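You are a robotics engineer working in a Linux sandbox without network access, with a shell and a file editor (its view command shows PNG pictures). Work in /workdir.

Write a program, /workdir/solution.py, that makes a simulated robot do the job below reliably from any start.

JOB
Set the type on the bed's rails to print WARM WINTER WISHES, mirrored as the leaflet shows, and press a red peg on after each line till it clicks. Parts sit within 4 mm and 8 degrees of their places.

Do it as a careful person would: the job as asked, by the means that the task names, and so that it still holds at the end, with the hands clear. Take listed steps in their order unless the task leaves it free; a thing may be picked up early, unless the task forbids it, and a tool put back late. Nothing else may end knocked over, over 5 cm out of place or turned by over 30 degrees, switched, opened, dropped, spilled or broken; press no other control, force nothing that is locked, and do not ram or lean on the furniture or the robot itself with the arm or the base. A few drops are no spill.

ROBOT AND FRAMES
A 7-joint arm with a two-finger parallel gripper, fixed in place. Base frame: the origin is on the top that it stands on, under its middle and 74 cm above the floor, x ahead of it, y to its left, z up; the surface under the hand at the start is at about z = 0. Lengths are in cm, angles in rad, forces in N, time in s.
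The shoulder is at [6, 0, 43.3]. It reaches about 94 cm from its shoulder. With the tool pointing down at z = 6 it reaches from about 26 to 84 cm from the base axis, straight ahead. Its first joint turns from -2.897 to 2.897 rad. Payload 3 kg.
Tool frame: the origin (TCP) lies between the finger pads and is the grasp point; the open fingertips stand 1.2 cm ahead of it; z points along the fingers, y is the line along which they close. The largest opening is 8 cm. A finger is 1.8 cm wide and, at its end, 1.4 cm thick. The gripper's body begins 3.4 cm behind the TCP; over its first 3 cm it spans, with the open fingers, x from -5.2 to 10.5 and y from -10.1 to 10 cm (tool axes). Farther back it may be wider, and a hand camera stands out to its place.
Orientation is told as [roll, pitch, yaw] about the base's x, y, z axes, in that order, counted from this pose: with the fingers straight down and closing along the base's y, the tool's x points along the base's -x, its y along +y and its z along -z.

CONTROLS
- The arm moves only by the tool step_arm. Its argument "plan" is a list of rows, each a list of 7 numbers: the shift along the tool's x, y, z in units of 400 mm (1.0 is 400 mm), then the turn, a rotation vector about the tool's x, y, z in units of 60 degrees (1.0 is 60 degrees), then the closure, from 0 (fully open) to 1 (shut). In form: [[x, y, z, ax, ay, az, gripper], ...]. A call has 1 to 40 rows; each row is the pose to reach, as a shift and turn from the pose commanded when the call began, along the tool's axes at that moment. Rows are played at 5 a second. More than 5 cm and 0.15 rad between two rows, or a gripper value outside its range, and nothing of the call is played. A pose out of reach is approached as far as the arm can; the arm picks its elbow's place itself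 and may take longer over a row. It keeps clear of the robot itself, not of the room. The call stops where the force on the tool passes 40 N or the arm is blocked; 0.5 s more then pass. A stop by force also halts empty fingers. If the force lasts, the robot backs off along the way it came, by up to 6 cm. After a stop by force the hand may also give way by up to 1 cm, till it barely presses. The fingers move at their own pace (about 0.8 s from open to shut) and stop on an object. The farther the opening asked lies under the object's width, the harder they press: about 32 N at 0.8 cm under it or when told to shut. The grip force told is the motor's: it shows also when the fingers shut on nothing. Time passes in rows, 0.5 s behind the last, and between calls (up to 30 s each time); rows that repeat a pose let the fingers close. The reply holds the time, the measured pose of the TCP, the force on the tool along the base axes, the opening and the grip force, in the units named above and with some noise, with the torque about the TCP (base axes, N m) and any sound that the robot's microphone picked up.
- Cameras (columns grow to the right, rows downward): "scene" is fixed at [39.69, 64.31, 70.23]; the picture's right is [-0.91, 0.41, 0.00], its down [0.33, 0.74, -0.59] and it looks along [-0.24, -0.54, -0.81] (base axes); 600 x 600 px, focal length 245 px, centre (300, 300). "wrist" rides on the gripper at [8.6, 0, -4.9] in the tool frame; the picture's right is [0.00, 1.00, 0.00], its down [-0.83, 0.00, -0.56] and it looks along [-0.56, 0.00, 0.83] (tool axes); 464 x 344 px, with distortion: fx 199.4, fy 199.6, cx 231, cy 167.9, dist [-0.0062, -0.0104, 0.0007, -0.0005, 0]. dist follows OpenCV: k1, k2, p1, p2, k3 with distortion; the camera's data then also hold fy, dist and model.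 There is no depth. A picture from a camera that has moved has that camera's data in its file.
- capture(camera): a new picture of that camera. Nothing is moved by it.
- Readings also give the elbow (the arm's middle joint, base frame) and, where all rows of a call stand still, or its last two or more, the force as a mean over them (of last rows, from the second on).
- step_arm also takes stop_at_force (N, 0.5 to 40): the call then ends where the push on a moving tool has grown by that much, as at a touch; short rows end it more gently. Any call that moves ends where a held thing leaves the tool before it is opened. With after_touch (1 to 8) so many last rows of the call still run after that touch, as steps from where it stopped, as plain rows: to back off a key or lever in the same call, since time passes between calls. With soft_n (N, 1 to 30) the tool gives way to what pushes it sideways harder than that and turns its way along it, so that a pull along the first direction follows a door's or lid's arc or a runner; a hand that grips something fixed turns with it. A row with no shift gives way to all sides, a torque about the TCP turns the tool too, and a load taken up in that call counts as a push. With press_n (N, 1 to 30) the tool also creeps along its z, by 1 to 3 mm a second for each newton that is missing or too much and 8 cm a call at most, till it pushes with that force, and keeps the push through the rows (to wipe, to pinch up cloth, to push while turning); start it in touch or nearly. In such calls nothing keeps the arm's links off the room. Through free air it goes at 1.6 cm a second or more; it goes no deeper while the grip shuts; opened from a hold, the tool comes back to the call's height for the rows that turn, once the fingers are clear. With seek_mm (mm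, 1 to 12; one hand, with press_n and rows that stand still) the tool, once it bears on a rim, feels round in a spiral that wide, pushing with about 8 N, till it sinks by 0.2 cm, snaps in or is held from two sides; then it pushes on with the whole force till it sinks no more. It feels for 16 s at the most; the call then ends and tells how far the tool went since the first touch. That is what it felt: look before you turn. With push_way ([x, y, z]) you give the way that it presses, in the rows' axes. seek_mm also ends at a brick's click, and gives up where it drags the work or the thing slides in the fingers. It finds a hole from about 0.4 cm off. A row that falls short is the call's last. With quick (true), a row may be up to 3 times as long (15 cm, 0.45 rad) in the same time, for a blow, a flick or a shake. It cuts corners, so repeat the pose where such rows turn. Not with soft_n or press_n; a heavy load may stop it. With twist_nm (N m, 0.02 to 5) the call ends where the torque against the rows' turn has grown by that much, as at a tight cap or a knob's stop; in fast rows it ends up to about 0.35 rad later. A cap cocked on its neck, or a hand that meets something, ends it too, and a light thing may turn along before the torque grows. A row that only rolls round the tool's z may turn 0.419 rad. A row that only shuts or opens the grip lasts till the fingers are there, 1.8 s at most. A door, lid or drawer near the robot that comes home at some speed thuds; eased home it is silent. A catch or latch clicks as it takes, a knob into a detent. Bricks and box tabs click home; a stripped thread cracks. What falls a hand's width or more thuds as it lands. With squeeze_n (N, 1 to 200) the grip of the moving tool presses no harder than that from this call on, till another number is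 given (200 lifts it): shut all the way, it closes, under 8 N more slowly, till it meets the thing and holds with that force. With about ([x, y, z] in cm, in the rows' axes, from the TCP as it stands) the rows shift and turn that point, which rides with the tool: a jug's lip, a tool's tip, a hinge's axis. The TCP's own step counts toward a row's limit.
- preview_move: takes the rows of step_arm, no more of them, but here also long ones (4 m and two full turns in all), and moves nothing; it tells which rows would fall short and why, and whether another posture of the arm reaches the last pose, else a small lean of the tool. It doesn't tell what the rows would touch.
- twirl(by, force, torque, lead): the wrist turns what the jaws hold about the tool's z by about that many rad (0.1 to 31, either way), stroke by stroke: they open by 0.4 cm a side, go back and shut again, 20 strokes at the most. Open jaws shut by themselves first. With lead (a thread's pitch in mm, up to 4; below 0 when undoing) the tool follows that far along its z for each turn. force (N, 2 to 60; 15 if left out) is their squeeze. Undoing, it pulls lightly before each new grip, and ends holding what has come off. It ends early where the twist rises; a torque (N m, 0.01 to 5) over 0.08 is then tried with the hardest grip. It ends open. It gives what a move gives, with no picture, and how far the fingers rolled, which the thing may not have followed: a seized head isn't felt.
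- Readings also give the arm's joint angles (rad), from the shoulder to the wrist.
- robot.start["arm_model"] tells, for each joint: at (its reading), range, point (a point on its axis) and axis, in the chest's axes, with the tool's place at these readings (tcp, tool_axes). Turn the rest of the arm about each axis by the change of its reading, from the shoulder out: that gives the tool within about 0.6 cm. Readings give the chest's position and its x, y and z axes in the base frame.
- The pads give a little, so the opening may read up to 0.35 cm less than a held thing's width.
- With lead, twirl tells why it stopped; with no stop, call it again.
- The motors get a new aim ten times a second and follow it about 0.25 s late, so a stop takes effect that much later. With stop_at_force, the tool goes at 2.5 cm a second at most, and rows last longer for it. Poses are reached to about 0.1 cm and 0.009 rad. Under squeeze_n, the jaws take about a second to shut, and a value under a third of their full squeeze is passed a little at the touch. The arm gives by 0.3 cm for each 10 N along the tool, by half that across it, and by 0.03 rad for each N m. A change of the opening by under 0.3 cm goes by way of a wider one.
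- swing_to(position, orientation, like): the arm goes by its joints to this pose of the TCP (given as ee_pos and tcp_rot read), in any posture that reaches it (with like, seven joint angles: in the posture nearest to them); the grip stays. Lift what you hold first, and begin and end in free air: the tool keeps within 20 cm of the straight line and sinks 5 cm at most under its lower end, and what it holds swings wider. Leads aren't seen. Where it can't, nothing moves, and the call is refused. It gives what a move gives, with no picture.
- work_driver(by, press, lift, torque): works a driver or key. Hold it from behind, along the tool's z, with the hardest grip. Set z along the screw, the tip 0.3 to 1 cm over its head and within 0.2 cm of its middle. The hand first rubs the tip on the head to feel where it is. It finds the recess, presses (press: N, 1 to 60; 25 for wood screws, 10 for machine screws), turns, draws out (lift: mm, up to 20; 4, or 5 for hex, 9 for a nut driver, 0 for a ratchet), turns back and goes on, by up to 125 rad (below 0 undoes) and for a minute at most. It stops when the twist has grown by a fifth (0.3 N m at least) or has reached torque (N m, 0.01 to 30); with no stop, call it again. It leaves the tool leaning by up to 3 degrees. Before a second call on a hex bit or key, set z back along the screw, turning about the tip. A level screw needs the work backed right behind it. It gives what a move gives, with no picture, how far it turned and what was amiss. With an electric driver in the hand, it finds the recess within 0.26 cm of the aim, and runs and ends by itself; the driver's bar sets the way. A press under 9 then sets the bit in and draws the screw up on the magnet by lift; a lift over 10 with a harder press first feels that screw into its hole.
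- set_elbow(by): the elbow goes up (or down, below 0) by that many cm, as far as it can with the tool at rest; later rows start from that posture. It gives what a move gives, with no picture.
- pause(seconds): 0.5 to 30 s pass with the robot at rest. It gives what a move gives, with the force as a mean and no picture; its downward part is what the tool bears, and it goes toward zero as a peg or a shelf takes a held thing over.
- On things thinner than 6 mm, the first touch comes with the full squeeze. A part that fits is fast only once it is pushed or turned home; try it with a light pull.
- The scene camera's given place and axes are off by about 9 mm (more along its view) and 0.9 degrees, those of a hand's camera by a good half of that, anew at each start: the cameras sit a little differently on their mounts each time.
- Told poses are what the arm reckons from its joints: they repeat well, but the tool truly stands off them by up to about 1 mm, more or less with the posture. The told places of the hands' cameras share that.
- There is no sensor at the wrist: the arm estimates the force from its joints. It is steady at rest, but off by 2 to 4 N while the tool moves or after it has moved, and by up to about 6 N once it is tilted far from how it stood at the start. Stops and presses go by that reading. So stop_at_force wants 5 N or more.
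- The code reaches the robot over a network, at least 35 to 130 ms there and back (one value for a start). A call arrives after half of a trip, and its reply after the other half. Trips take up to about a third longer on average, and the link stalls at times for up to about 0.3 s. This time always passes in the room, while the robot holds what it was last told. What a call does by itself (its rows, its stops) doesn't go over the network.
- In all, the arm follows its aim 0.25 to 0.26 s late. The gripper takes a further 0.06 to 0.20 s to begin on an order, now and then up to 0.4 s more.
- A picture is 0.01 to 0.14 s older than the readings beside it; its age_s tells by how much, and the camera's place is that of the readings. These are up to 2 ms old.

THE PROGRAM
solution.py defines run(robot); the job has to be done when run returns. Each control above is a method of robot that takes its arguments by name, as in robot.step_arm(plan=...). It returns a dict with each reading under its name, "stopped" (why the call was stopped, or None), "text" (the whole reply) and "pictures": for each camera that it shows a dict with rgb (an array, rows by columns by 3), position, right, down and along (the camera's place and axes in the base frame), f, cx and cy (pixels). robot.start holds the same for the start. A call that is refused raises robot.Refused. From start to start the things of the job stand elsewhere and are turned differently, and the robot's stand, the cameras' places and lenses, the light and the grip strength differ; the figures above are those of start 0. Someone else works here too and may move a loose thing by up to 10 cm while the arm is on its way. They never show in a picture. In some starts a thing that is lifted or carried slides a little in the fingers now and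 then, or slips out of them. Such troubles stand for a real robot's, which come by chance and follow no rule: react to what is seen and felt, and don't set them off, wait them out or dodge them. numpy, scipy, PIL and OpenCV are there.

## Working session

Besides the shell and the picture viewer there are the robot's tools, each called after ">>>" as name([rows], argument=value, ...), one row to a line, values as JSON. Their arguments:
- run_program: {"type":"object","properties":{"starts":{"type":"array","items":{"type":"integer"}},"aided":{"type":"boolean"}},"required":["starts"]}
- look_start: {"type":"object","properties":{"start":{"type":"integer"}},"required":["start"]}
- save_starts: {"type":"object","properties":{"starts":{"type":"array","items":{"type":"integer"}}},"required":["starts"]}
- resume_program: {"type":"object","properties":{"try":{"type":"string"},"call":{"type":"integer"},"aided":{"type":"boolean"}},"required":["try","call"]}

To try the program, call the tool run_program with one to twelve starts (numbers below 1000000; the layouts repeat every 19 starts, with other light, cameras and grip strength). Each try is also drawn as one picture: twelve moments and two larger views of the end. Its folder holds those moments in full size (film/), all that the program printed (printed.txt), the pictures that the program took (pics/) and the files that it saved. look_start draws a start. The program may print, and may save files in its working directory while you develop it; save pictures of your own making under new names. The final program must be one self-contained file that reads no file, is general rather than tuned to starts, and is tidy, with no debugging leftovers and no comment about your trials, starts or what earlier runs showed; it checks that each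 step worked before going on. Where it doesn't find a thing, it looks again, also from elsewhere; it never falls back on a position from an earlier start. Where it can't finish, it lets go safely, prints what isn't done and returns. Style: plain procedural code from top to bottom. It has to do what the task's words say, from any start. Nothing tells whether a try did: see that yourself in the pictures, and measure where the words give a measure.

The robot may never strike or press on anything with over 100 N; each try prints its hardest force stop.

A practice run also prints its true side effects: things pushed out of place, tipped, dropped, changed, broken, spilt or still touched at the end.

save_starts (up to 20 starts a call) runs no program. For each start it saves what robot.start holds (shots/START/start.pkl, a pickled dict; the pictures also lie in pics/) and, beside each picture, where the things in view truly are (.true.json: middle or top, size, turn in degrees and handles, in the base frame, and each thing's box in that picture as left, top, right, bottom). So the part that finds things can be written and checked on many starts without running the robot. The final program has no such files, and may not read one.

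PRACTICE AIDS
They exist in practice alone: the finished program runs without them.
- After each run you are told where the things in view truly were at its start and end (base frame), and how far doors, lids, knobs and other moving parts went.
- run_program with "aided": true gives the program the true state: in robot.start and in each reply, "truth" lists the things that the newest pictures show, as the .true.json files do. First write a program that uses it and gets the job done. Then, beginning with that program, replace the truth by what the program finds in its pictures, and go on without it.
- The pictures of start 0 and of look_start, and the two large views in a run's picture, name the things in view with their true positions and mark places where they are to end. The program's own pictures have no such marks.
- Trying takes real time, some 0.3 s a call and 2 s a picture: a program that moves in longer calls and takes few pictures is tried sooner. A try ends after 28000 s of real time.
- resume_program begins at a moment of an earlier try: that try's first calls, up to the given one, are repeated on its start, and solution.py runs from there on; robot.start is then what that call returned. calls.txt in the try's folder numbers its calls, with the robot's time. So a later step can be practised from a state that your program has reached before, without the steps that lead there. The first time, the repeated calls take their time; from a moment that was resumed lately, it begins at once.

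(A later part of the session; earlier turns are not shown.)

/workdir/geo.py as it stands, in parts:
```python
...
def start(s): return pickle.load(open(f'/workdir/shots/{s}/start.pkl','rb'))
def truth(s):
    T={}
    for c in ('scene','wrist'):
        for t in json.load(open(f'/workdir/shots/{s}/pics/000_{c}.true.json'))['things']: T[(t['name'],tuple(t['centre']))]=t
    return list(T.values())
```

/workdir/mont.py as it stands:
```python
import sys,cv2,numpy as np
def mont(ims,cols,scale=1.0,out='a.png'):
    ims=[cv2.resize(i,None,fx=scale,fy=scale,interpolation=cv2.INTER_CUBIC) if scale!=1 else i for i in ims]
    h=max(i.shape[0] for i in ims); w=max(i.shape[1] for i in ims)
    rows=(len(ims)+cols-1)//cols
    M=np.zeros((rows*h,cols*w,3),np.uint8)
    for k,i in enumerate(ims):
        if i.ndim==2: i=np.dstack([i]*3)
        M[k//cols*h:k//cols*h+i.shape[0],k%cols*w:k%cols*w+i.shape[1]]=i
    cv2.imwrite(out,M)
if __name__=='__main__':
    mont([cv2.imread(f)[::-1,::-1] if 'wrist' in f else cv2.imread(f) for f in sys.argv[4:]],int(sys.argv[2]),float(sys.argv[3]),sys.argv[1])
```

View /workdir/a.png

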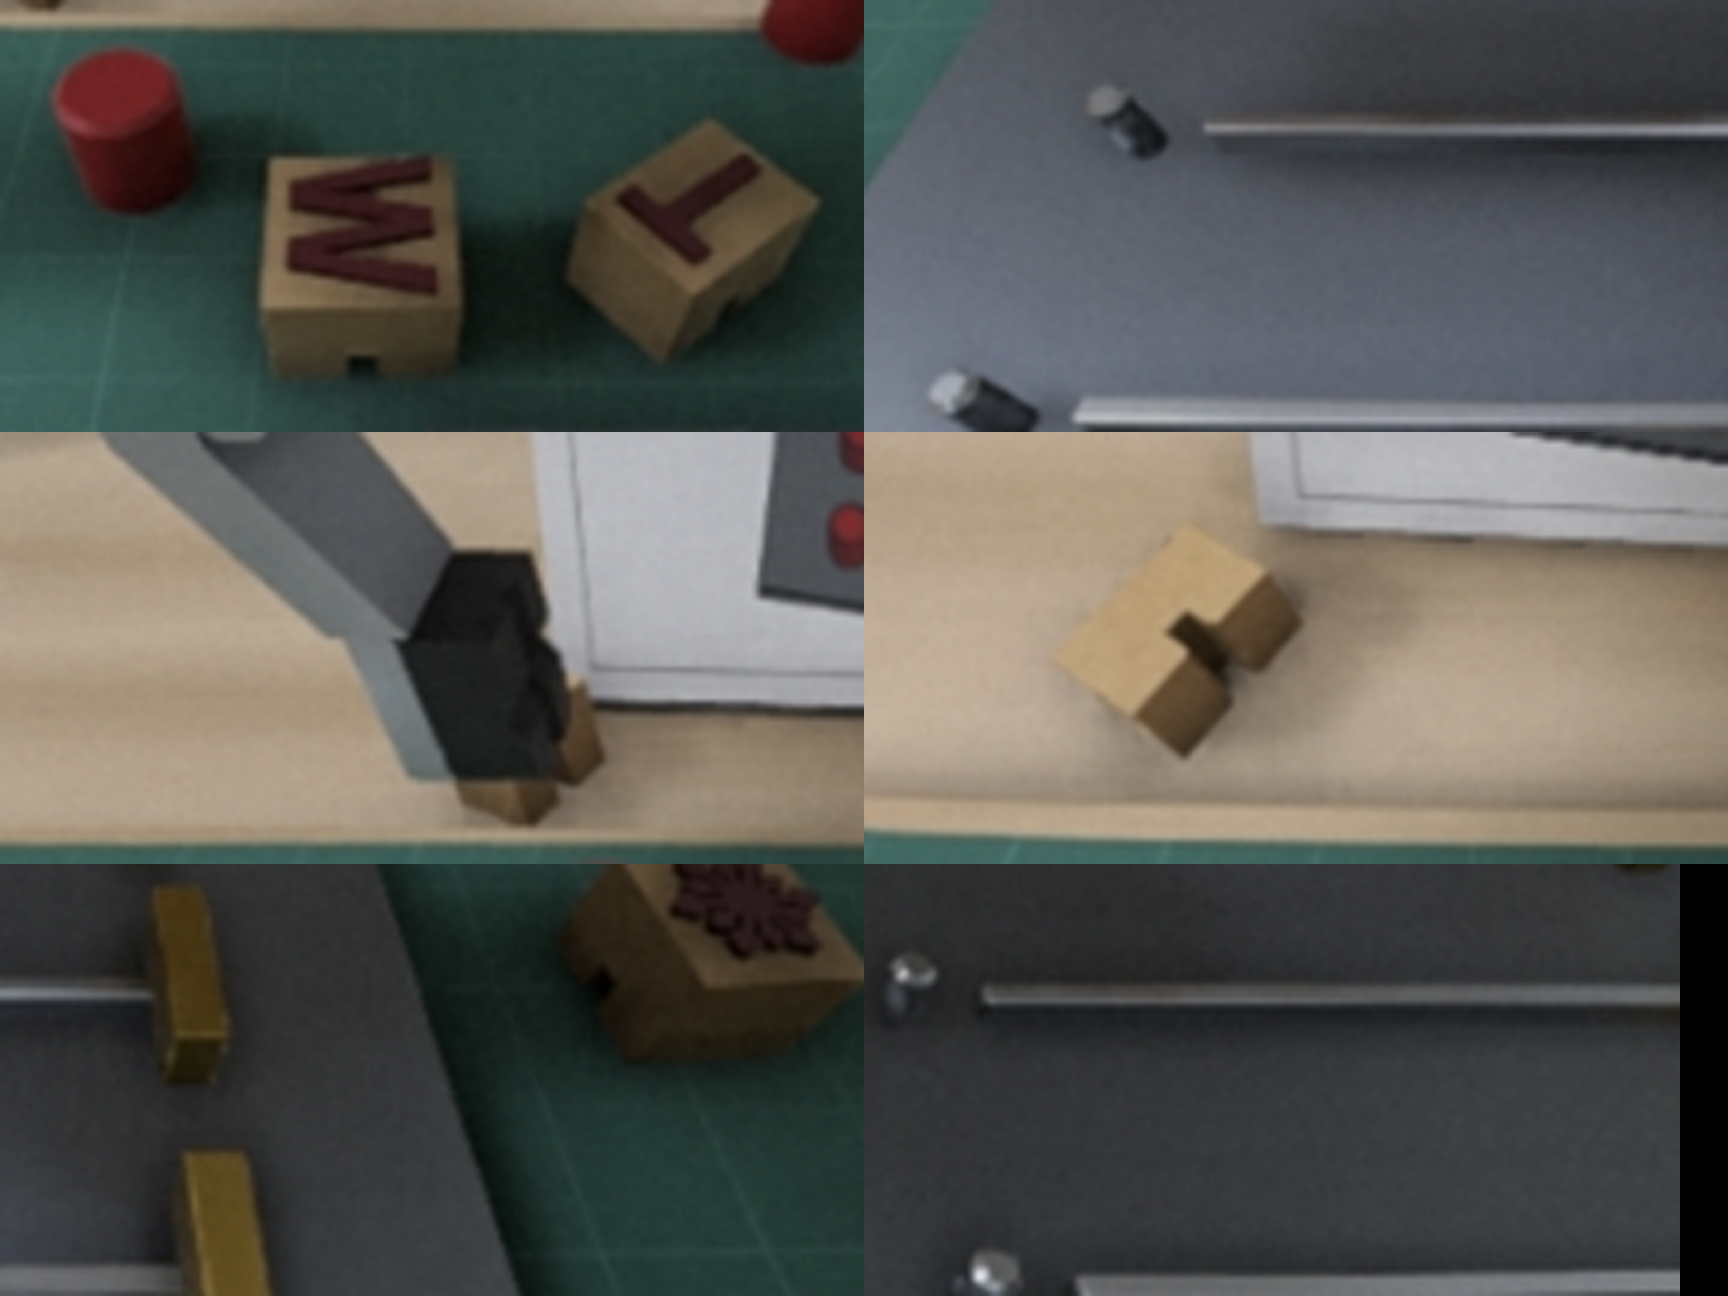

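```bash
mkdir -p /workdir/src; cd /workdir; cat > src/00_head.py <<'EOF'
"""Sets WARM WINTER WISHES in wooden type on the bed's rails and pegs each line.

Lengths are in cm and angles in rad. A pose is a 4 x 4 matrix in the base frame.
The bed's frame lies on the table under the bed's middle, with x along the rails
toward the brass stops and y toward the leaflet. A block's frame lies in its middle,
with x along its groove, y toward the head of its letter and z out of its face.
"""
from types import SimpleNamespace

import cv2
import numpy as np
from scipy.optimize import least_squares
from scipy.spatial.transform import Rotation

MAT_SIZE, MAT_TOP, MAT_MIDDLE = (68.0, 27.0), 0.9, (0.0, 5.0)
BED_SIZE, BED_TOP = (23.0, 15.0), 1.7
LEAFLET_SIZE, LEAFLET_LEAN, LEAFLET_FOOT = (42.0, 29.7), 0.52, (0.0, 23.5)

CAMERA_AT, CAMERA_TILT = (8.6, 0.0, -4.9), 0.597
DOWN = np.diag([-1.0, 1.0, -1.0])
UP = np.array([0.0, 0.0, 1.0])

now = SimpleNamespace()
EOF
cat > src/10_geom.py <<'EOF'


# ---------------------------------------------------------------- geometry

def pose(place=(0, 0, 0), axes=np.eye(3)):
    result = np.eye(4)
    result[:3, :3], result[:3, 3] = axes, place
    return result


def turn(x=0.0, y=0.0, z=0.0):
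    return Rotation.from_rotvec([x, y, z]).as_matrix()


def flat_pose(x, y, yaw, z=0.0):
    return pose((x, y, z), turn(z=yaw))


def nudge(step):
    """The small motion given as a shift and a rotation vector."""
    return pose(step[:3], turn(*step[3:6]))


def shifted(frame, by):
    return pose(frame[:3, 3] + by, frame[:3, :3])


def carry(frame, points):
    return np.asarray(points, float) @ frame[:3, :3].T + frame[:3, 3]


def local(frame, points):
    return (np.asarray(points, float) - frame[:3, 3]) @ frame[:3, :3]


def yaw_of(frame):
    return np.arctan2(frame[1, 0], frame[0, 0])


def rotation_vector(axes):
    return Rotation.from_matrix(axes).as_rotvec()


def apart(a, b):
    """The distance and the angle between two poses."""
    return (np.linalg.norm(a[:3, 3] - b[:3, 3]),
            np.linalg.norm(rotation_vector(a[:3, :3].T @ b[:3, :3])))


def unit(vectors):
    vectors = np.asarray(vectors, float)
    return vectors / np.maximum(np.linalg.norm(vectors, axis=-1, keepdims=True), 1e-9)


def grid(*ranges):
    return np.stack(np.meshgrid(*ranges, indexing="ij"), -1).reshape(-1, len(ranges))


def box(low, high, frame=np.eye(4)):
    """A box between two corners, as the pose of its middle and its half sizes."""
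    low, high = np.array(low, float), np.array(high, float)
    return frame @ pose((low + high) / 2), (high - low) / 2


def box_distance(solid, points):
    beyond = np.abs(local(solid[0], points)) - solid[1]
    return np.linalg.norm(np.maximum(beyond, 0), axis=-1) + np.minimum(beyond.max(-1), 0)


def box_skin(low, high, spacing):
    """Points spread over the faces of a box."""
    points = grid(*[np.linspace(a, b, int(np.ceil((b - a) / spacing)) + 1) for a, b in zip(low, high)])
    return points[(np.isclose(points, low) | np.isclose(points, high)).any(1)]
EOF
cat > src/20_arm.py <<'EOF'


# ---------------------------------------------------------------- the arm's model

def read_arm_model(start):
    model = start["arm_model"]
    chest = pose(start["chest position"], np.array(start["chest axes"]).T)
    now.joint_zero = np.array(model["at"])
    now.joint_range = np.array(model["range"])
    now.joint_points = carry(chest, model["point"])
    now.joint_axes = unit(np.array(model["axis"]) @ chest[:3, :3].T)
    now.tool_zero = told_pose(start)


def told_pose(reply):
    return pose(reply["ee_pos"], Rotation.from_euler("xyz", reply["tcp_rot"]).as_matrix() @ DOWN)


def arm_shape(joints):
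    """Tool poses, joint points and joint axes for rows of joint angles."""
    link = np.tile(np.eye(4), (len(joints), 1, 1))
    points, axes = [], []
    for k, (point, axis) in enumerate(zip(now.joint_points, now.joint_axes)):
        points.append(link[:, :3, :3] @ point + link[:, :3, 3])
        axes.append(link[:, :3, :3] @ axis)
        step = np.tile(np.eye(4), (len(joints), 1, 1))
        step[:, :3, :3] = Rotation.from_rotvec(np.outer(joints[:, k] - now.joint_zero[k], axis)).as_matrix()
        step[:, :3, 3] = point - step[:, :3, :3] @ point
        link = link @ step
    return link @ now.tool_zero, np.stack(points, 1), np.stack(axes, 1)


def solve_joints(tools, seeds=None):
    """Joint angles for many tool poses, and for each whether it is reached."""
    tools = np.asarray(tools)
    low, high = now.joint_range[:, 0] + 0.04, now.joint_range[:, 1] - 0.04
    if seeds is None:
        wrist = tools[:, :3, 3] - 20 * tools[:, :3, 2] - now.joint_points[0]
        heading = np.arctan2(wrist[:, 1], wrist[:, 0])
        roll = heading - np.arctan2(-tools[:, 0, 1], tools[:, 1, 1])
        middle = (low[6] + high[6]) / 2
        seeds = np.tile([0, 0.4, 0, 2.2, 0, 0.5, 0], (len(tools), 1))
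        seeds[:, 0], seeds[:, 6] = heading, (roll - middle + np.pi) % (2 * np.pi) - np.pi + middle
    joints = np.clip(np.broadcast_to(seeds, (len(tools), 7)), low, high)
    for step in range(30):
        reached, points, axes = arm_shape(joints)
        miss = np.hstack([(tools[:, :3, 3] - reached[:, :3, 3]) / 30,
                          rotation_vector(tools[:, :3, :3] @ reached[:, :3, :3].transpose(0, 2, 1))])
        slopes = np.concatenate([np.cross(axes, reached[:, None, :3, 3] - points) / 30, axes], 2)
        room = np.minimum(joints - low, high - joints)
        drift = 0.3 * np.clip(0.3 - room, 0, 1) * np.sign((low + high) / 2 - joints)
        drift[:, 2] -= 0.1 * joints[:, 2]
        drift *= step < 22
        wanted = miss - np.einsum("nk,nkj->nj", drift, slopes)
        weighted = slopes * np.clip(room / 0.1, 0.05, 1)[:, :, None]
        pull = np.linalg.solve(slopes.transpose(0, 2, 1) @ weighted + 1e-3 * np.eye(6), wanted[:, :, None])
        change = drift + (weighted @ pull)[:, :, 0]
        change *= 0.4 / np.maximum(np.abs(change).max(1, keepdims=True), 0.4)
        joints = np.clip(joints + change, low, high)
    return joints, np.abs(miss).max(1) < 0.003


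def posture_strain(joints):
    """Grows as joints near their limits or the arm nears its full stretch."""
    room = np.minimum(joints - now.joint_range[:, 0], now.joint_range[:, 1] - joints)
    return (np.clip(1 - room / 0.3, 0, 1) ** 2).sum(1) + np.clip((0.95 - joints[:, 3]) / 0.4, 0, 2) ** 2


# ---------------------------------------------------------------- keeping clear

HAND_POINTS = np.vstack([
    box_skin((-2.2, -10.1, -5.4), (2.2, 10.1, -3.5), 1.7),
    box_skin((-3.2, -10.4, -10.5), (3.2, 10.4, -5.4), 3.5),
    box_skin((-5.2, -4.5, -10.5), (-3.2, 4.5, -5.0), 2.3),
    box_skin((7.2, -1.8, -7.6), (11.2, 1.8, -3.4), 1.8),
    box_skin((-6.5, -6.5, -15.5), (6.5, 6.5, -11.5), 6.5)])
FINGER_SECTIONS = ((1.2, 1.4), (0.6, 1.45), (0.0, 1.5), (-0.7, 1.65), (-1.5, 2.2), (-2.4, 2.6), (-3.4, 2.7))


def finger_points(opening):
    return np.array([(x, side * (opening / 2 + part * thick), z) for z, thick in FINGER_SECTIONS
                     for x in (-0.9, 0, 0.9) for part in (0, 0.5, 1) for side in (-1, 1)])


def big_solids():
    """The table, the wall with what stands along it, the leaflet and the robot's stand."""
    width, height = LEAFLET_SIZE
    return [box((-200, -200, -50), (200, 200, 0)),
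            box((-200, 43, 0), (200, 200, 200), now.bed),
            box((-200, 31, 0), (-30, 43, 12), now.bed),
            box((48, 27, 0), (200, 43, 14), now.bed),
            box((-width / 2, 0, -30), (width / 2, height, 0), now.leaflet),
            box((-25, -12, 0), (14.5, 21, 10)),
            box((-10, -8, 10), (13.5, 8, 45)),
            box((-25, 8, 10), (-10, 22, 120))]


def small_solids(but=None):
    """The mat, the bed and all known parts but one."""
    middle, half = np.array(MAT_MIDDLE), np.array(MAT_SIZE) / 2 + 0.4
    return [box((*(middle - half), -5), (*(middle + half), MAT_TOP), now.bed),
            box((-BED_SIZE[0] / 2, -BED_SIZE[1] / 2, -5), (BED_SIZE[0] / 2, BED_SIZE[1] / 2, BED_TOP + 1.2), now.bed)
            ] + [(part.pose, part.size / 2) for part in now.parts if part is not but]


def clearance(tools, points, solids):
    """For each tool pose, the least distance from the given tool points to the solids."""
    tools = np.asarray(tools)
    spots = points @ tools[:, :3, :3].transpose(0, 2, 1) + tools[:, None, :3, 3]
    span = np.linalg.norm(points, axis=1).max()
    least = np.full(len(tools), 3.0)
    for solid in solids:
        near = box_distance(solid, tools[:, :3, 3]) < span + 3
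        if near.any():
            least[near] = np.minimum(least[near], box_distance(solid, spots[near]).min(1))
    return least


def arm_clearance(joints):
    """For each posture, the least distance from the wrist and the forearm to the big solids."""
    tools, points, axes = arm_shape(joints)
    elbow, wrist, side = points[:, 3], points[:, 5], axes[:, 5]
    balls = np.stack([tools[:, :3, 3] - 17 * tools[:, :3, 2], tools[:, :3, 3] - 25 * tools[:, :3, 2],
                      wrist, wrist + 8 * side, 0.7 * wrist + 0.3 * elbow + 7 * side,
                      0.4 * wrist + 0.6 * elbow], 1)
    return np.min([box_distance(solid, balls).min(1) for solid in big_solids()], 0) - 5.5


def free_room(tools, joints, opening):
    """How far the whole robot stays from everything, beyond its safety margin."""
    points = np.vstack([HAND_POINTS, finger_points(opening)])
    return np.minimum(clearance(tools, points, big_solids() + small_solids()), arm_clearance(joints)) - 1.2
EOF
cat > src/30_move.py <<'EOF'


# ---------------------------------------------------------------- moving

def note(reply):
    now.reply = reply
    now.tool = told_pose(reply)
    now.joints = np.array(reply["joint angles"])
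    return reply


def play(poses, opening=None, **options):
    """Runs the tool through nearby poses in one call; an opening is kept from then on."""
    if opening is not None:
        now.opening = opening
    rows = []
    for target in poses:
        step = np.linalg.inv(now.aim) @ target
        rows.append([*(step[:3, 3] / 40), *(rotation_vector(step[:3, :3]) / (np.pi / 3)), 1 - now.opening / 8])
    reply = note(now.robot.step_arm(plan=np.array(rows).tolist(), **options))
    distance, angle = apart(now.tool, poses[-1])
    arrived = not reply["stopped"] and distance < 0.8 and angle < 0.05
    now.aim = poses[-1] if arrived else now.tool
    return arrived


def line(start, end, stride=4.5):
    """Poses on the straight way from one pose to another."""
    distance, angle = apart(start, end)
    count = int(max(1, np.ceil(distance / stride), np.ceil(angle / 0.14)))
    vector = rotation_vector(start[:3, :3].T @ end[:3, :3])
    return [pose(start[:3, 3] + part * (end[:3, 3] - start[:3, 3]), start[:3, :3] @ turn(*(part * vector)))
            for part in np.arange(1, count + 1) / count]


def follow(poses, opening=None):
    """Runs the tool along a fine path, in as few rows and calls as the controls allow."""
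    rows, last = [], now.aim
    for target, ahead in zip(poses, poses[1:] + [None]):
        distance, angle = apart(last, target if ahead is None else ahead)
        if ahead is None or distance > 4.5 or angle > 0.14:
            rows += line(last, target)
            last = target
    while rows:
        count = 1
        while count < min(len(rows), 40) and apart(now.aim, rows[count])[1] < 3.0:
            count += 1
        if not play(rows[:count], opening):
            return False
        rows = rows[count:]
    return True


def joint_path(tools, postures):
    """Poses and postures that lead through the given ones, evenly in the joints."""
    poses, steps = [], []
    errors = np.linalg.inv(arm_shape(np.array(postures))[0]) @ np.array(tools)
    errors = np.hstack([errors[:, :3, 3], rotation_vector(errors[:, :3, :3])])
    for k in range(len(tools) - 1):
        count = int(max(np.abs(postures[k + 1] - postures[k]).max() / 0.035, apart(tools[k], tools[k + 1])[0])) + 1
        parts = np.arange(1, count + 1)[:, None] / count
        joints = postures[k] + parts * (postures[k + 1] - postures[k])
        poses += [tool @ nudge(errors[k] + part * (errors[k + 1] - errors[k]))
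                  for tool, part in zip(arm_shape(joints)[0], parts)]
        steps.append(joints)
    return poses, np.vstack(steps)


def raised(tool, posture, height):
    """A pose above the given one, drawn toward the arm's easy range as far as it must be."""
    outward = unit((tool[:3, 3] - now.joint_points[0]) * [1, 1, 0])
    tools = [shifted(tool, UP * height + outward * out) for out in (0, -3, 3, -7, 7, -12, 12, -20)]
    joints, reached = solve_joints(tools, posture)
    best = np.argmax(np.minimum(free_room(tools, joints, now.opening), 0.5) + 10 * reached)
    return tools[best], joints[best]


def travel(target, posture, opening=None, under=0.0):
    """Goes through free air to a pose, on the lowest way that is clear with room under the fingers."""
    widest = max(now.opening, opening or 0, now.reply["gripper_width"])
    best = None
    for height in (0, 3, 7, 12, 20):
        tools, postures = [now.aim, target], [now.joints, posture]
        if height:
            over = [raised(tool, joints, height) for tool, joints in zip(tools, postures)]
            tools[1:1], postures[1:1] = zip(*over)
        poses, joints = joint_path(tools, postures)
        room = np.minimum(free_room(poses[::2], joints[::2], widest),
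                          clearance(poses[::2], finger_points(widest) + [0, 0, under], small_solids()) - 1.2)
        spare = room.min() - min(room[0], room[-1], 0)
        if best is None or spare > best[0]:
            best = spare, poses
        if spare > -0.15:
            break
    DBG('travel', height, round(best[0], 2), len(best[1]))
    if best[0] < -1.0:
        return False
    return follow(best[1], opening)
EOF
cat > src/40_cam.py <<'EOF'


# ---------------------------------------------------------------- pictures

def make_view(picture, on_hand):
    axes = Rotation.from_matrix(np.array([picture["right"], picture["down"], picture["along"]], float).T)
    rgb = np.asarray(picture["rgb"])
    return SimpleNamespace(
        told=pose(picture["position"], axes.as_matrix()), on_hand=on_hand, tool=now.tool,
        opening=now.reply["gripper_width"], rgb=rgb,
        focal=np.array([picture["f"], picture.get("fy", picture["f"])], float),
        centre=np.array([picture["cx"], picture["cy"]], float),
        dist=np.array(picture.get("dist", np.zeros(5)), float))


def snap(camera="wrist"):
    view = make_view(now.robot.capture(camera=camera)["pictures"][camera], camera == "wrist")
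    SAVE(view)
    return view


def camera_of(view):
    return view.told @ now.mount if view.on_hand else view.told


def project(view, points, camera=None):
    seen = local(camera_of(view) if camera is None else camera, points)
    depth = np.maximum(seen[..., 2], 0.01)
    x, y = seen[..., 0] / depth, seen[..., 1] / depth
    square = np.minimum(x * x + y * y, 3.0)
    k1, k2, p1, p2 = view.dist[:4]
    scale = 1 + square * (k1 + square * k2)
    return np.stack([x * scale + 2 * p1 * x * y + p2 * (square + 2 * x * x),
                     y * scale + 2 * p2 * x * y + p1 * (square + 2 * y * y)], -1) * view.focal + view.centre


def rays(view, pixels):
    plain = cv2.undistortPoints(((np.reshape(pixels, (-1, 1, 2)) - view.centre) / view.focal), np.eye(3), view.dist)
    return unit(np.c_[plain[:, 0], np.ones(len(plain))] @ camera_of(view)[:3, :3].T)


def sample(image, pixels):
    """The image's values at an array of pixel places; zero outside of it."""
    flat = pixels.reshape(-1, 2).astype(np.float32)
    padded = np.resize(flat, (len(flat) // 1024 + 1, 1024, 2))
    values = cv2.remap(image, padded, None, cv2.INTER_LINEAR)
    return values.reshape(-1, *image.shape[2:])[:len(flat)].reshape(pixels.shape[:-1] + image.shape[2:])


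def greenness(view):
    red, green, blue = cv2.split(cv2.GaussianBlur(view.rgb.astype(np.float32), (0, 0), 1.0) + 6)
    return np.clip(np.minimum(np.log(green / red) / 0.25, np.log(green / blue) / 0.1 + 1), 0, 1)


def find_mat(views):
    """The bed's rough pose, from the mat's green shape as the views show it from above."""
    xs, ys = np.arange(-40.0, 120.0), np.arange(-80.0, 110.0)
    spots = grid(xs, ys, [MAT_TOP])
    green = np.max([sample(greenness(view), project(view, spots)) for view in views], 0)
    green = green.reshape(len(xs), len(ys)).astype(np.float32)
    patch = grid(np.arange(-42.0, 43), np.arange(-42.0, 43), [0])
    best = 0, None
    for yaw in np.radians(np.arange(0, 360, 2)):
        at = (patch @ turn(z=yaw))[:, :2]
        on_mat = np.clip((np.array(MAT_SIZE) / 2 - np.abs(at - MAT_MIDDLE)).min(1) + 0.5, 0, 1)
        on_bed = np.clip((np.array(BED_SIZE) / 2 - np.abs(at)).min(1) + 0.5, 0, 1)
        shape = on_mat - on_bed
        match = cv2.matchTemplate(green, (2 * shape - 1).reshape(85, 85).astype(np.float32), cv2.TM_CCORR)
        i, j = np.unravel_index(match.argmax(), match.shape)
        if match[i, j] / shape.sum() > best[0]:
            best = match[i, j] / shape.sum(), flat_pose(xs[i + 42], ys[j + 42], yaw)
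    return best


def view_poses(target, distances, headings, slants):
    """Tool poses whose camera looks at a point, and the choices that gave each of them."""
    choices = grid(distances, headings, slants)
    tools = []
    for distance, heading, slant in choices:
        axes = turn(z=heading) @ turn(y=CAMERA_TILT - slant) @ DOWN
        sight = axes @ [-np.sin(CAMERA_TILT), 0, np.cos(CAMERA_TILT)]
        tools.append(pose(target - distance * sight - axes @ CAMERA_AT, axes))
    return np.array(tools), choices


def go_to_best(tools, costs, opening=None):
    """Goes to the free pose with the least cost and effort; tells its number, or None."""
    joints, reached = solve_joints(tools)
    costs = costs + posture_strain(joints) + 0.3 * np.abs(joints - now.joints).max(1)
    order = [k for k in np.argsort(costs) if reached[k]]
    order = [k for k, room in zip(order, free_room(tools[order], joints[order], 8.0)) if room > 1.0] if order else []
    for k in order[:4]:
        if travel(tools[k], joints[k], opening):
            return k
    return None


def look_at(target, distance, slant, heading=None):
    """A wrist picture of a point, taken as nearly as can be from the distance and the side asked for."""
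    headings = (heading or 0.0) + np.radians(np.arange(-180, 180, 20))
    tools, choices = view_poses(target, distance + np.array([0, 4, 9]), headings, slant + np.array([-0.25, 0, 0.25, 0.5]))
    costs = 0.12 * (choices[:, 0] - distance) + 1.5 * np.abs(choices[:, 2] - slant)
    if heading is not None:
        costs += np.abs(choices[:, 1] - heading)
    return [] if go_to_best(tools, costs, 8.0) is None else [snap()]
EOF
cat > dbg.py <<'EOF'


import pickle as _pk, time as _tm
_T0 = _tm.time(); _N = [0]
def DBG(*a):
    print('[%6.1f %6.1f]' % (_tm.time() - _T0, getattr(now, 'reply', {}).get('clock', 0)), *[np.round(x, 2).tolist() if isinstance(x, (np.ndarray, float)) else x for x in a], flush=True)
def SAVE(view):
    view.number = _N[0]; _N[0] += 1
    with open('views.pkl', 'ab') as f:
        _pk.dump({k: v for k, v in vars(view).items() if k in ('told', 'on_hand', 'tool', 'opening', 'rgb', 'focal', 'centre', 'dist', 'number')}, f)
EOF
cat > build.sh <<'EOF'
#!/bin/bash
cd /workdir; cat src/[0-8]*.py > lib.py; cat dbg.py >> lib.py; cp lib.py solution.py; cat ${1:-src/90_run.py} >> solution.py
EOF
chmod +x build.sh
cat > exp1.py <<'EOF'


def begin(robot):
    vars(now).clear()
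    now.robot, now.mount, now.parts, now.opening = robot, np.eye(4), [], 8.0
    note(robot.start)
    now.aim = now.tool
    read_arm_model(robot.start)


def run(robot):
    begin(robot)
    first = [make_view(robot.start["pictures"][name], name == "wrist") for name in ("scene", "wrist")]
    for v in first: SAVE(v)
    score, now.bed = find_mat(first[:1])
    now.leaflet = now.bed @ pose((*LEAFLET_FOOT, 0), turn(x=np.pi / 2 - LEAFLET_LEAN))
    yaw = yaw_of(now.bed)
    DBG(score, now.bed[:2, 3], yaw)
    for u, v, d, s, h in [(0, 6, 26, 0.3, 1.57), (0, 0, 19, 0.6, 0.3), (0, 0, 19, 0.6, 2.85), (0, 0, 17, 0.1, 1.57),
                          (-12, -12, 22, 0.2, 1.57), (-33, -8, 22, 0.2, 1.57), (-35, 12, 22, 0.2, 1.57), (-13, 15, 22, 0.3, 1.57),
                          (11, 15, 22, 0.3, 1.57), (33, 12, 22, 0.2, 1.57), (32, -4, 22, 0.2, 1.57), (10, -12, 22, 0.2, 1.57)]:
        got = look_at(carry(now.bed, (u, v, 1.5)), d, s, yaw + h)
        DBG(u, v, len(got), now.tool[:3, 3], now.tool[:3, 2], now.joints, np.array(apart(now.tool, now.aim)) * 10, now.reply['stopped'])
EOF
./build.sh exp1.py; cat > off.py <<'EOF'
import pickle,sys,types
sys.path.insert(0,'/workdir')
import lib
from lib import *
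from geo import start,truth
from mont import mont
def setup(s):
    st=start(s%19); vars(now).clear()
    now.mount,now.parts,now.opening=np.eye(4),[],8.0
    note(st); now.aim=now.tool; read_arm_model(st); return st
def load(path):
    V=[]
    with open(path+'/views.pkl','rb') as f:
        while True:
            try: V.append(SimpleNamespace(**pickle.load(f)))
            except EOFError: return V
EOF
python3 -c "
from off import *
import time
for s in range(19):
    st=setup(s); t=time.time()
    sc,bed=find_mat([make_view(st['pictures']['scene'],False)])
    L=local(bed,[t_['centre'] for t_ in truth(s)])
    print(s,round(sc,2),bed[:2,3],round(np.degrees(yaw_of(bed))),round(time.time()-t,2),L.min(0).round(1),L.max(0).round(1))
now.bed=bed; now.leaflet = now.bed @ pose((*LEAFLET_FOOT, 0), turn(x=np.pi / 2 - LEAFLET_LEAN))
T,ch=view_poses(carry(bed,(0,0,1)),[20,24,29],np.radians(np.arange(0,360,20)),[0,.25,.5,.75])
t=time.time(); q,ok=solve_joints(T); print(time.time()-t,ok.mean()); t=time.time(); r=free_room(T,q,8); print(time.time()-t,(r>1).mean())
"
```

```text
0 0.71 [41.  7.] -134 0.17 [-37.3 -20.4   1.2] [41.2 17.3  2.1]
1 0.84 [ 34. -23.] 180 0.16 [-36.  -20.    1.2] [37.6 20.4  2.1]
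2 0.81 [ 38. -24.] 180 0.16 [-38.  -19.2   1.1] [37.4 21.7  2.1]
3 0.82 [23. 37.] -90 0.16 [-38.6 -13.6   1.2] [37.1 22.1  2.1]
4 0.76 [43. 11.] -136 0.16 [-41.7 -17.1   1.2] [35.1 21.   2.1]
5 0.77 [42.  6.] -136 0.16 [-36.8 -21.8   0.7] [38.1 22.   2.1]
6 0.75 [25. 28.] -90 0.16 [-44.1 -14.    1.1] [34.4 20.8  2.1]
7 0.83 [26. 38.] -90 0.16 [-38.5 -24.4   1.2] [34.9 18.2  2.1]
8 0.77 [23. 42.] -90 0.16 [-39.1 -21.4   1.1] [34.4 22.6  2.1]
9 0.68 [43.  9.] -136 0.16 [-39.6 -20.8   1.2] [32.8 18.3  2.1]
10 0.64 [44. 18.] -134 0.16 [-33.  -16.1   1.1] [35.6 21.5  2.1]
11 0.83 [24. 37.] -90 0.16 [-38.8 -16.9   1.1] [35.8 17.2  2.1]
12 0.78 [24. 43.] -90 0.17 [-37.4 -18.3   1. ] [36.8 19.9  2.1]
13 0.69 [24. 43.] -90 0.16 [-32.3 -15.9   1.1] [40.  22.6  2.1]
14 0.49 [25. 32.] -90 0.17 [-41.  -19.4   1.2] [25.7 20.5  2.1]
15 0.72 [ 44. -22.] 180 0.16 [-37.2 -15.4   1.2] [39.  21.7  2.1]
16 0.79 [25. 38.] -90 0.17 [-38.1 -20.3   1.2] [36.  20.9  2.1]
17 0.76 [38.  2.] -136 0.16 [-38.2 -20.6   1. ] [29.8 21.1  2.1]
18 0.74 [43. 17.] -136 0.17 [-38.  -15.9   1.1] [36.6 22.   2.1]
0.025684595108032227 0.9490740740740741
0.021294116973876953 0.9675925925925926
```

>>> run_program(starts=[6,15,0])

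```text
start 6: the program ran to its end; ended at 28 s after 24 calls; force stops 0; side effects: none; picture: runs/004_start6/film.png
truly, at the start (base frame, cm): letter w block middle [21.8, 72.1, 1.2], turned -43.0 degrees; letter a block middle [45.8, 49.0, 1.1], turned -125.0 degrees; letter r block middle [24.1, 60.4, 2.1], turned -44.0 degrees; letter m block middle [39.4, -6.4, 1.8], turned 30.0 degrees; snowflake block middle [25.8, 12.0, 2.1], turned -85.0 degrees; letter w block middle [35.1, 41.0, 2.1], turned -178.0 degrees; letter i block middle [34.0, -5.3, 2.1], turned 85.0 degrees; letter n block middle [34.7, 58.8, 2.1], turned -37.0 degrees; letter t block middle [35.7, 35.5, 2.1], turned 39.0 degrees; letter e block middle [40.1, 16.7, 2.1], turned 63.0 degrees; letter r block middle [11.0, 39.1, 1.2], turned -138.0 degrees; letter w block middle [42.0, 10.8, 2.1], turned -51.0 degrees; letter i block middle [25.4, 65.9, 1.2], turned 95.0 degrees; letter s block middle [40.0, 2.3, 2.1], turned 104.0 degrees; letter h block middle [21.3, 7.1, 2.1], turned 79.0 degrees; letter e block middle [39.1, 22.8, 2.1], turned -178.0 degrees
truly, at the end (base frame, cm): letter w block middle [21.8, 72.1, 1.2], turned -43.0 degrees; letter a block middle [45.8, 49.0, 1.1], turned -125.0 degrees; letter r block middle [24.1, 60.4, 2.1], turned -44.0 degrees; snowflake block middle [25.8, 12.0, 2.1], turned -85.0 degrees; letter w block middle [35.1, 41.0, 2.1], turned -178.0 degrees; letter i block middle [34.0, -5.3, 2.1], turned 85.0 degrees; letter n block middle [34.7, 58.8, 2.1], turned -37.0 degrees; letter t block middle [35.7, 35.5, 2.1], turned 39.0 degrees; letter e block middle [40.1, 16.7, 2.1], turned 63.0 degrees; letter r block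 middle [11.0, 39.1, 1.2], turned -138.0 degrees; letter w block middle [42.0, 10.8, 2.1], turned -51.0 degrees; letter i block middle [25.4, 65.9, 1.2], turned 95.0 degrees; letter h block middle [21.3, 7.1, 2.1], turned 79.0 degrees; letter e block middle [39.1, 22.8, 2.1], turned -178.0 degrees; letter s block middle [27.2, -8.1, 1.2], turned 14.0 degrees; red locking peg middle [42.4, 31.4, 2.0], turned 65.0 degrees
[   0.2    0.0] 0.75 [25.0, 28.0] -1.57
[   0.3    0.0] travel 0 1.8 13
[   2.8    1.8] 0 6 1 [30.1, 28.03, 19.16] [-0.29, 0.0, -0.96] [0.72, 0.1, 0.08, 2.67, 0.37, 0.61, 0.48] [0.38, 0.03] None
[   2.9    1.8] travel 0 1.8 38
[   5.6    4.7] 0 0 1 [24.42, 30.04, 12.36] [0.0, 0.0, -1.0] [1.26, 0.3, -0.1, 2.79, 0.57, 0.06, 1.87] [0.72, 0.04] None
[   5.6    4.7] travel 0 1.8 58
[  10.0    9.5] 0 0 1 [25.22, 28.58, 12.55] [-0.07, -0.23, -0.97] [0.88, 0.28, 0.08, 2.7, -0.25, 0.41, -0.08] [0.71, 0.01] None
[  10.0    9.5] travel 0 1.8 22
[  12.9   12.5] 0 0 1 [28.53, 27.97, 10.0] [-0.48, -0.0, -0.88] [0.64, 0.44, 0.14, 2.53, 0.51, 0.61, 0.3] [0.28, 0.03] None
[  12.9   12.5] travel 0 1.8 20
[  14.9   14.3] -12 -12 1 [14.63, 39.96, 15.24] [-0.38, -0.0, -0.92] [0.93, 0.3, 0.35, 2.56, 0.6, 0.49, 0.7] [0.57, 0.04] None
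[  15.0   14.3] travel 0 1.8 22
[  17.7   16.3] -33 -8 1 [18.65, 60.97, 15.16] [-0.38, -0.0, -0.92] [1.09, 0.71, 0.22, 1.81, 0.33, 0.79, 1.02] [0.66, 0.06] None
[  17.7   16.3] travel 0 1.8 21
[  19.9   18.3] -35 12 1 [38.67, 62.95, 15.26] [-0.39, 0.0, -0.92] [0.92, 1.0, 0.14, 1.23, 0.24, 1.14, 0.89] [0.65, 0.05] None
[  19.9   18.3] travel 0 1.8 25
[  22.2   20.3] -13 15 1 [40.25, 40.93, 15.38] [-0.29, 0.0, -0.96] [0.76, 0.52, 0.07, 2.1, 0.27, 0.74, 0.6] [1.03, 0.03] None
[  22.3   20.3] travel 0 1.8 24
[  24.9   22.4] 11 15 1 [40.25, 16.97, 15.32] [-0.29, 0.0, -0.96] [0.48, 0.26, -0.04, 2.58, 0.25, 0.59, 0.21] [0.49, 0.05] None
[  24.9   22.4] travel 0 1.8 23
[  27.3   24.5] 33 12 1 [38.58, -5.01, 15.22] [-0.39, 0.0, -0.92] [0.24, 0.22, -0.35, 2.66, 0.05, 0.66, -0.17] [0.86, 0.05] None
[  27.4   24.5] travel 0 1.8 13
[  29.4   26.1] 32 -4 1 [25.95, -4.0, 14.43] [-0.6, -0.0, -0.8] [0.26, 0.15, -0.36, 2.88, -0.04, 0.76, -0.09] [0.77, 0.07] None
[  29.5   26.1] travel 0 1.8 24
[  31.9   28.1] 10 -12 1 [17.99, 17.96, 14.38] [-0.6, 0.0, -0.8] [0.59, 0.13, 0.18, 2.92, 0.66, 0.7, 0.13] [0.4, 0.05] None

start 15: the program ran to its end; ended at 31 s after 24 calls; force stops 0; side effects: none; picture: runs/004_start15/film.png
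truly, at the start (base frame, cm): letter w block middle [72.7, -13.4, 1.6], turned -95.0 degrees; letter a block middle [79.9, -23.1, 1.2], turned -107.0 degrees; letter r block middle [71.6, -20.0, 2.1], turned -118.0 degrees; letter m block middle [14.0, -22.3, 2.1], turned 21.0 degrees; snowflake block middle [20.8, -28.1, 2.1], turned -141.0 degrees; letter w block middle [5.0, -14.4, 1.2], turned 40.0 degrees; letter i block middle [10.5, -39.9, 2.1], turned 39.0 degrees; letter n block middle [65.7, -41.9, 2.1], turned -45.0 degrees; letter t block middle [66.3, -16.8, 2.1], turned -170.0 degrees; letter e block middle [38.5, -13.4, 1.2], turned -78.0 degrees; letter r block middle [80.5, -17.9, 1.2], turned -11.0 degrees; letter w block middle [45.8, -43.7, 1.8], turned 10.0 degrees; letter i block middle [81.2, -38.1, 1.2], turned 30.0 degrees; letter s block middle [5.7, -35.8, 1.2], turned 169.0 degrees; letter h block middle [46.1, -6.6, 1.2], turned 67.0 degrees; letter e block middle [65.4, -36.1, 2.1], turned -5.0 degrees
truly, at the end (base frame, cm): letter w block middle [72.7, -13.4, 1.6], turned -95.0 degrees; letter a block middle [79.9, -23.1, 1.2], turned -107.0 degrees; letter r block middle [71.6, -20.0, 2.1], turned -118.0 degrees; letter m block middle [14.0, -22.3, 2.1], turned 21.0 degrees; snowflake block middle [20.8, -28.1, 2.1], turned -141.0 degrees; letter w block middle [5.0, -14.4, 1.2], turned 40.0 degrees; letter i block middle [10.5, -39.9, 2.1], turned 39.0 degrees; letter n block middle [65.7, -41.9, 2.1], turned -45.0 degrees; letter t block middle [66.3, -16.8, 2.1], turned -170.0 degrees; letter e block middle [38.5, -13.4, 1.2], turned -78.0 degrees; letter r block middle [80.5, -17.9, 1.2], turned -11.0 degrees; letter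 w block middle [45.8, -43.7, 1.8], turned 10.0 degrees; letter i block middle [81.2, -38.1, 1.2], turned 30.0 degrees; letter s block middle [5.7, -35.8, 1.2], turned 169.0 degrees; letter h block middle [46.1, -6.6, 1.2], turned 67.0 degrees; letter e block middle [65.4, -36.1, 2.1], turned -5.0 degrees
[   0.2    0.0] 0.72 [44.0, -22.0] 3.14
[   0.3    0.0] travel 0 1.8 38
[   3.4    3.4] 0 6 1 [43.98, -27.15, 19.16] [-0.0, 0.29, -0.96] [-0.68, 0.29, 0.01, 2.37, 0.35, 0.71, 0.61] [0.54, 0.04] None
[   3.5    3.4] travel 0 1.8 37
[   6.7    6.6] 0 0 1 [46.02, -21.44, 12.34] [-0.0, 0.0, -1.0] [-0.09, 0.45, -0.31, 2.48, 0.53, 0.26, 1.96] [0.72, 0.03] None
[   6.8    6.6] travel 0 1.8 64
[  11.2   11.7] 0 0 1 [41.96, -21.47, 12.28] [0.0, -0.0, -1.0] [-0.64, 0.38, 0.07, 2.62, -0.17, 0.15, -0.13] [0.84, 0.04] None
[  11.3   11.7] travel 0 1.8 19
[  15.0   16.1] 0 0 1 [44.04, -25.55, 10.0] [0.0, 0.48, -0.88] [-0.84, 0.57, 0.15, 2.24, 0.45, 0.72, 0.47] [0.5, 0.01] None
[  15.1   16.1] travel 0 1.8 20
[  17.4   17.7] -12 -12 1 [55.96, -11.65, 15.27] [0.0, 0.39, -0.92] [-0.54, 0.48, 0.23, 2.22, 0.47, 0.63, 0.84] [0.67, 0.04] None
[  17.4   17.7] travel 0 1.8 29
[  19.7   19.6] -33 -8 1 [76.98, -15.61, 15.17] [-0.0, 0.39, -0.92] [-0.4, 1.01, 0.16, 1.23, 0.28, 1.05, 1.1] [0.76, 0.05] None
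[  19.8   19.6] travel 0 1.8 14
[  21.9   21.2] -35 12 1 [79.06, -28.88, 14.34] [0.0, -0.1, -1.0] [-0.29, 1.16, -0.12, 0.98, 0.02, 0.97, 1.22] [0.56, 0.08] None
[  21.9   21.2] travel 0 1.8 24
[  24.6   23.1] -13 15 1 [57.02, -37.22, 15.38] [0.0, 0.29, -0.96] [-0.73, 0.74, 0.05, 1.71, 0.25, 0.9, 0.71] [0.96, 0.05] None
[  24.7   23.1] travel 0 1.8 25
[  27.2   25.1] 11 15 1 [32.92, -37.24, 15.32] [0.0, 0.29, -0.96] [-0.96, 0.39, -0.01, 2.34, 0.27, 0.68, 0.36] [0.93, 0.02] None
[  27.2   25.1] travel 0 1.8 23
[  29.5   27.0] 33 12 1 [10.95, -35.67, 15.26] [0.0, 0.38, -0.92] [-1.19, 0.27, -0.24, 2.57, 0.18, 0.71, -0.02] [0.65, 0.06] None
[  29.5   27.0] travel 0 1.8 13
[  31.6   28.4] 32 -4 1 [12.02, -23.02, 14.41] [-0.0, 0.6, -0.8] [-1.14, 0.21, -0.21, 2.77, 0.22, 0.83, -0.0] [0.41, 0.05] None
[  31.6   28.4] travel 0 1.8 25
[  33.9   30.5] 10 -12 1 [33.99, -11.69, 15.23] [-0.0, 0.39, -0.92] [-0.7, 0.13, 0.24, 2.83, 0.73, 0.49, 0.41] [0.29, 0.05] None

start 0: the program ran to its end; ended at 28 s after 24 calls; force stops 0; side effects: none; picture: runs/004_start0/film.png
truly, at the start (base frame, cm): letter w block middle [27.9, 19.4, 1.2], turned 91.0 degrees; letter a block middle [45.3, 23.6, 2.1], turned -155.0 degrees; letter r block middle [25.5, 6.6, 1.2], turned -127.0 degrees; letter m block middle [22.1, 12.6, 1.2], turned -116.0 degrees; snowflake block middle [33.4, -19.4, 2.1], turned 42.0 degrees; letter w block middle [31.0, -6.8, 2.1], turned 68.0 degrees; letter i block middle [30.9, -13.9, 2.1], turned 22.0 degrees; letter n block middle [61.0, 12.2, 2.1], turned 34.0 degrees; letter t block middle [61.4, 39.2, 1.2], turned 49.0 degrees; letter e block middle [19.9, -29.9, 1.2], turned -165.0 degrees; letter r block middle [43.4, 38.8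, 1.2], turned 121.0 degrees; letter w block middle [26.1, -9.8, 2.1], turned 140.0 degrees; letter i block middle [45.4, 32.8, 1.2], turned 75.0 degrees; letter h block middle [51.9, 0.6, 2.1], turned 3.0 degrees; letter e block middle [58.4, 1.1, 2.1], turned -164.0 degrees; letter s block middle [30.9, -28.4, 2.1], turned -163.0 degrees
truly, at the end (base frame, cm): letter w block middle [27.9, 19.4, 1.2], turned 91.0 degrees; letter a block middle [45.3, 23.6, 2.1], turned -155.0 degrees; letter r block middle [25.5, 6.6, 1.2], turned -127.0 degrees; letter m block middle [22.1, 12.6, 1.2], turned -116.0 degrees; letter w block middle [31.0, -6.8, 2.1], turned 68.0 degrees; letter i block middle [30.9, -13.9, 2.1], turned 22.0 degrees; letter n block middle [61.0, 12.2, 2.1], turned 34.0 degrees; letter t block middle [61.4, 39.2, 1.2], turned 49.0 degrees; letter r block middle [43.4, 38.8, 1.2], turned 121.0 degrees; letter w block middle [26.1, -9.8, 2.1], turned 140.0 degrees; letter i block middle [45.4, 32.8, 1.2], turned 75.0 degrees; letter s block middle [11.8, -19.0, 1.2], turned 81.0 degrees; letter h block middle [51.9, 0.6, 2.1], turned 3.0 degrees; letter e block middle [58.4, 1.1, 2.1], turned -164.0 degrees; red locking peg middle [57.1, 26.0, 2.0], turned -91.0 degrees; red locking peg middle [31.1, 28.6, 1.1], turned -149.0 degrees
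[   0.2    0.0] 0.71 [41.0, 7.0] -2.34
[   0.3    0.0] travel 0 1.8 31
[   3.1    2.4] 0 6 1 [44.65, 3.49, 19.11] [-0.21, 0.21, -0.96] [-0.24, 0.14, 0.27, 2.62, 0.3, 0.62, 0.53] [0.51, 0.03] None
[   3.2    2.4] travel 0 1.8 37
[   6.4    5.6] 0 0 1 [41.96, 8.89, 12.27] [-0.0, -0.0, -1.0] [0.47, 0.32, -0.12, 2.74, 0.44, 0.09, 1.96] [0.38, 0.0] None
[   6.4    5.6] travel 0 1.8 66
[  10.9   10.8] 0 0 1 [39.12, 5.92, 12.22] [0.0, 0.0, -1.0] [0.02, 0.29, 0.03, 2.84, -0.53, 0.02, 0.05] [1.05, 0.06] None
[  11.0   10.8] travel 0 1.8 30
[  13.6   13.5] 0 0 1 [43.55, 4.54, 10.0] [-0.34, 0.33, -0.88] [-0.37, 0.49, 0.35, 2.48, 0.3, 0.59, 0.46] [0.19, 0.03] None
[  13.6   13.5] travel 0 1.8 21
[  15.6   15.2] -12 -12 1 [41.85, 22.89, 15.23] [-0.28, 0.27, -0.92] [-0.09, 0.37, 0.55, 2.52, 0.39, 0.48, 0.84] [0.96, 0.04] None
[  15.6   15.2] travel 0 1.8 23
[  18.6   17.1] -33 -8 1 [59.35, 35.14, 15.16] [-0.28, 0.26, -0.92] [0.18, 0.78, 0.36, 1.74, 0.16, 0.81, 1.11] [0.6, 0.06] None
[  18.6   17.1] travel 0 1.8 21
[  20.6   18.8] -35 12 1 [75.09, 22.64, 15.19] [-0.28, 0.27, -0.92] [0.08, 1.1, 0.26, 1.08, 0.11, 1.2, 0.95] [0.73, 0.05] None
[  20.6   18.8] travel 0 1.8 28
[  22.8   20.7] -13 15 1 [60.97, 5.72, 15.29] [-0.2, 0.21, -0.96] [-0.2, 0.58, 0.26, 2.04, 0.11, 0.75, 0.71] [0.64, 0.07] None
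[  22.8   20.7] travel 0 1.8 24
[  25.4   22.8] 11 15 1 [44.33, -11.5, 15.35] [-0.21, 0.2, -0.96] [-0.48, 0.29, 0.15, 2.53, 0.14, 0.6, 0.31] [0.54, 0.04] None
[  25.4   22.8] travel 0 1.8 23
[  27.7   24.7] 33 12 1 [27.85, -26.24, 15.21] [-0.28, 0.27, -0.92] [-0.74, 0.23, -0.12, 2.62, -0.01, 0.68, -0.08] [0.57, 0.01] None
[  27.7   24.7] travel 0 1.8 13
[  29.6   26.2] 32 -4 1 [19.54, -16.77, 14.35] [-0.43, 0.42, -0.8] [-0.72, 0.17, -0.13, 2.84, -0.04, 0.78, -0.05] [0.73, 0.07] None
[  29.6   26.2] travel 0 1.8 24
[  32.0   28.1] 10 -12 1 [29.0, 4.73, 14.41] [-0.43, 0.41, -0.8] [-0.42, 0.17, 0.4, 2.87, 0.57, 0.7, 0.2] [0.79, 0.08] None
```

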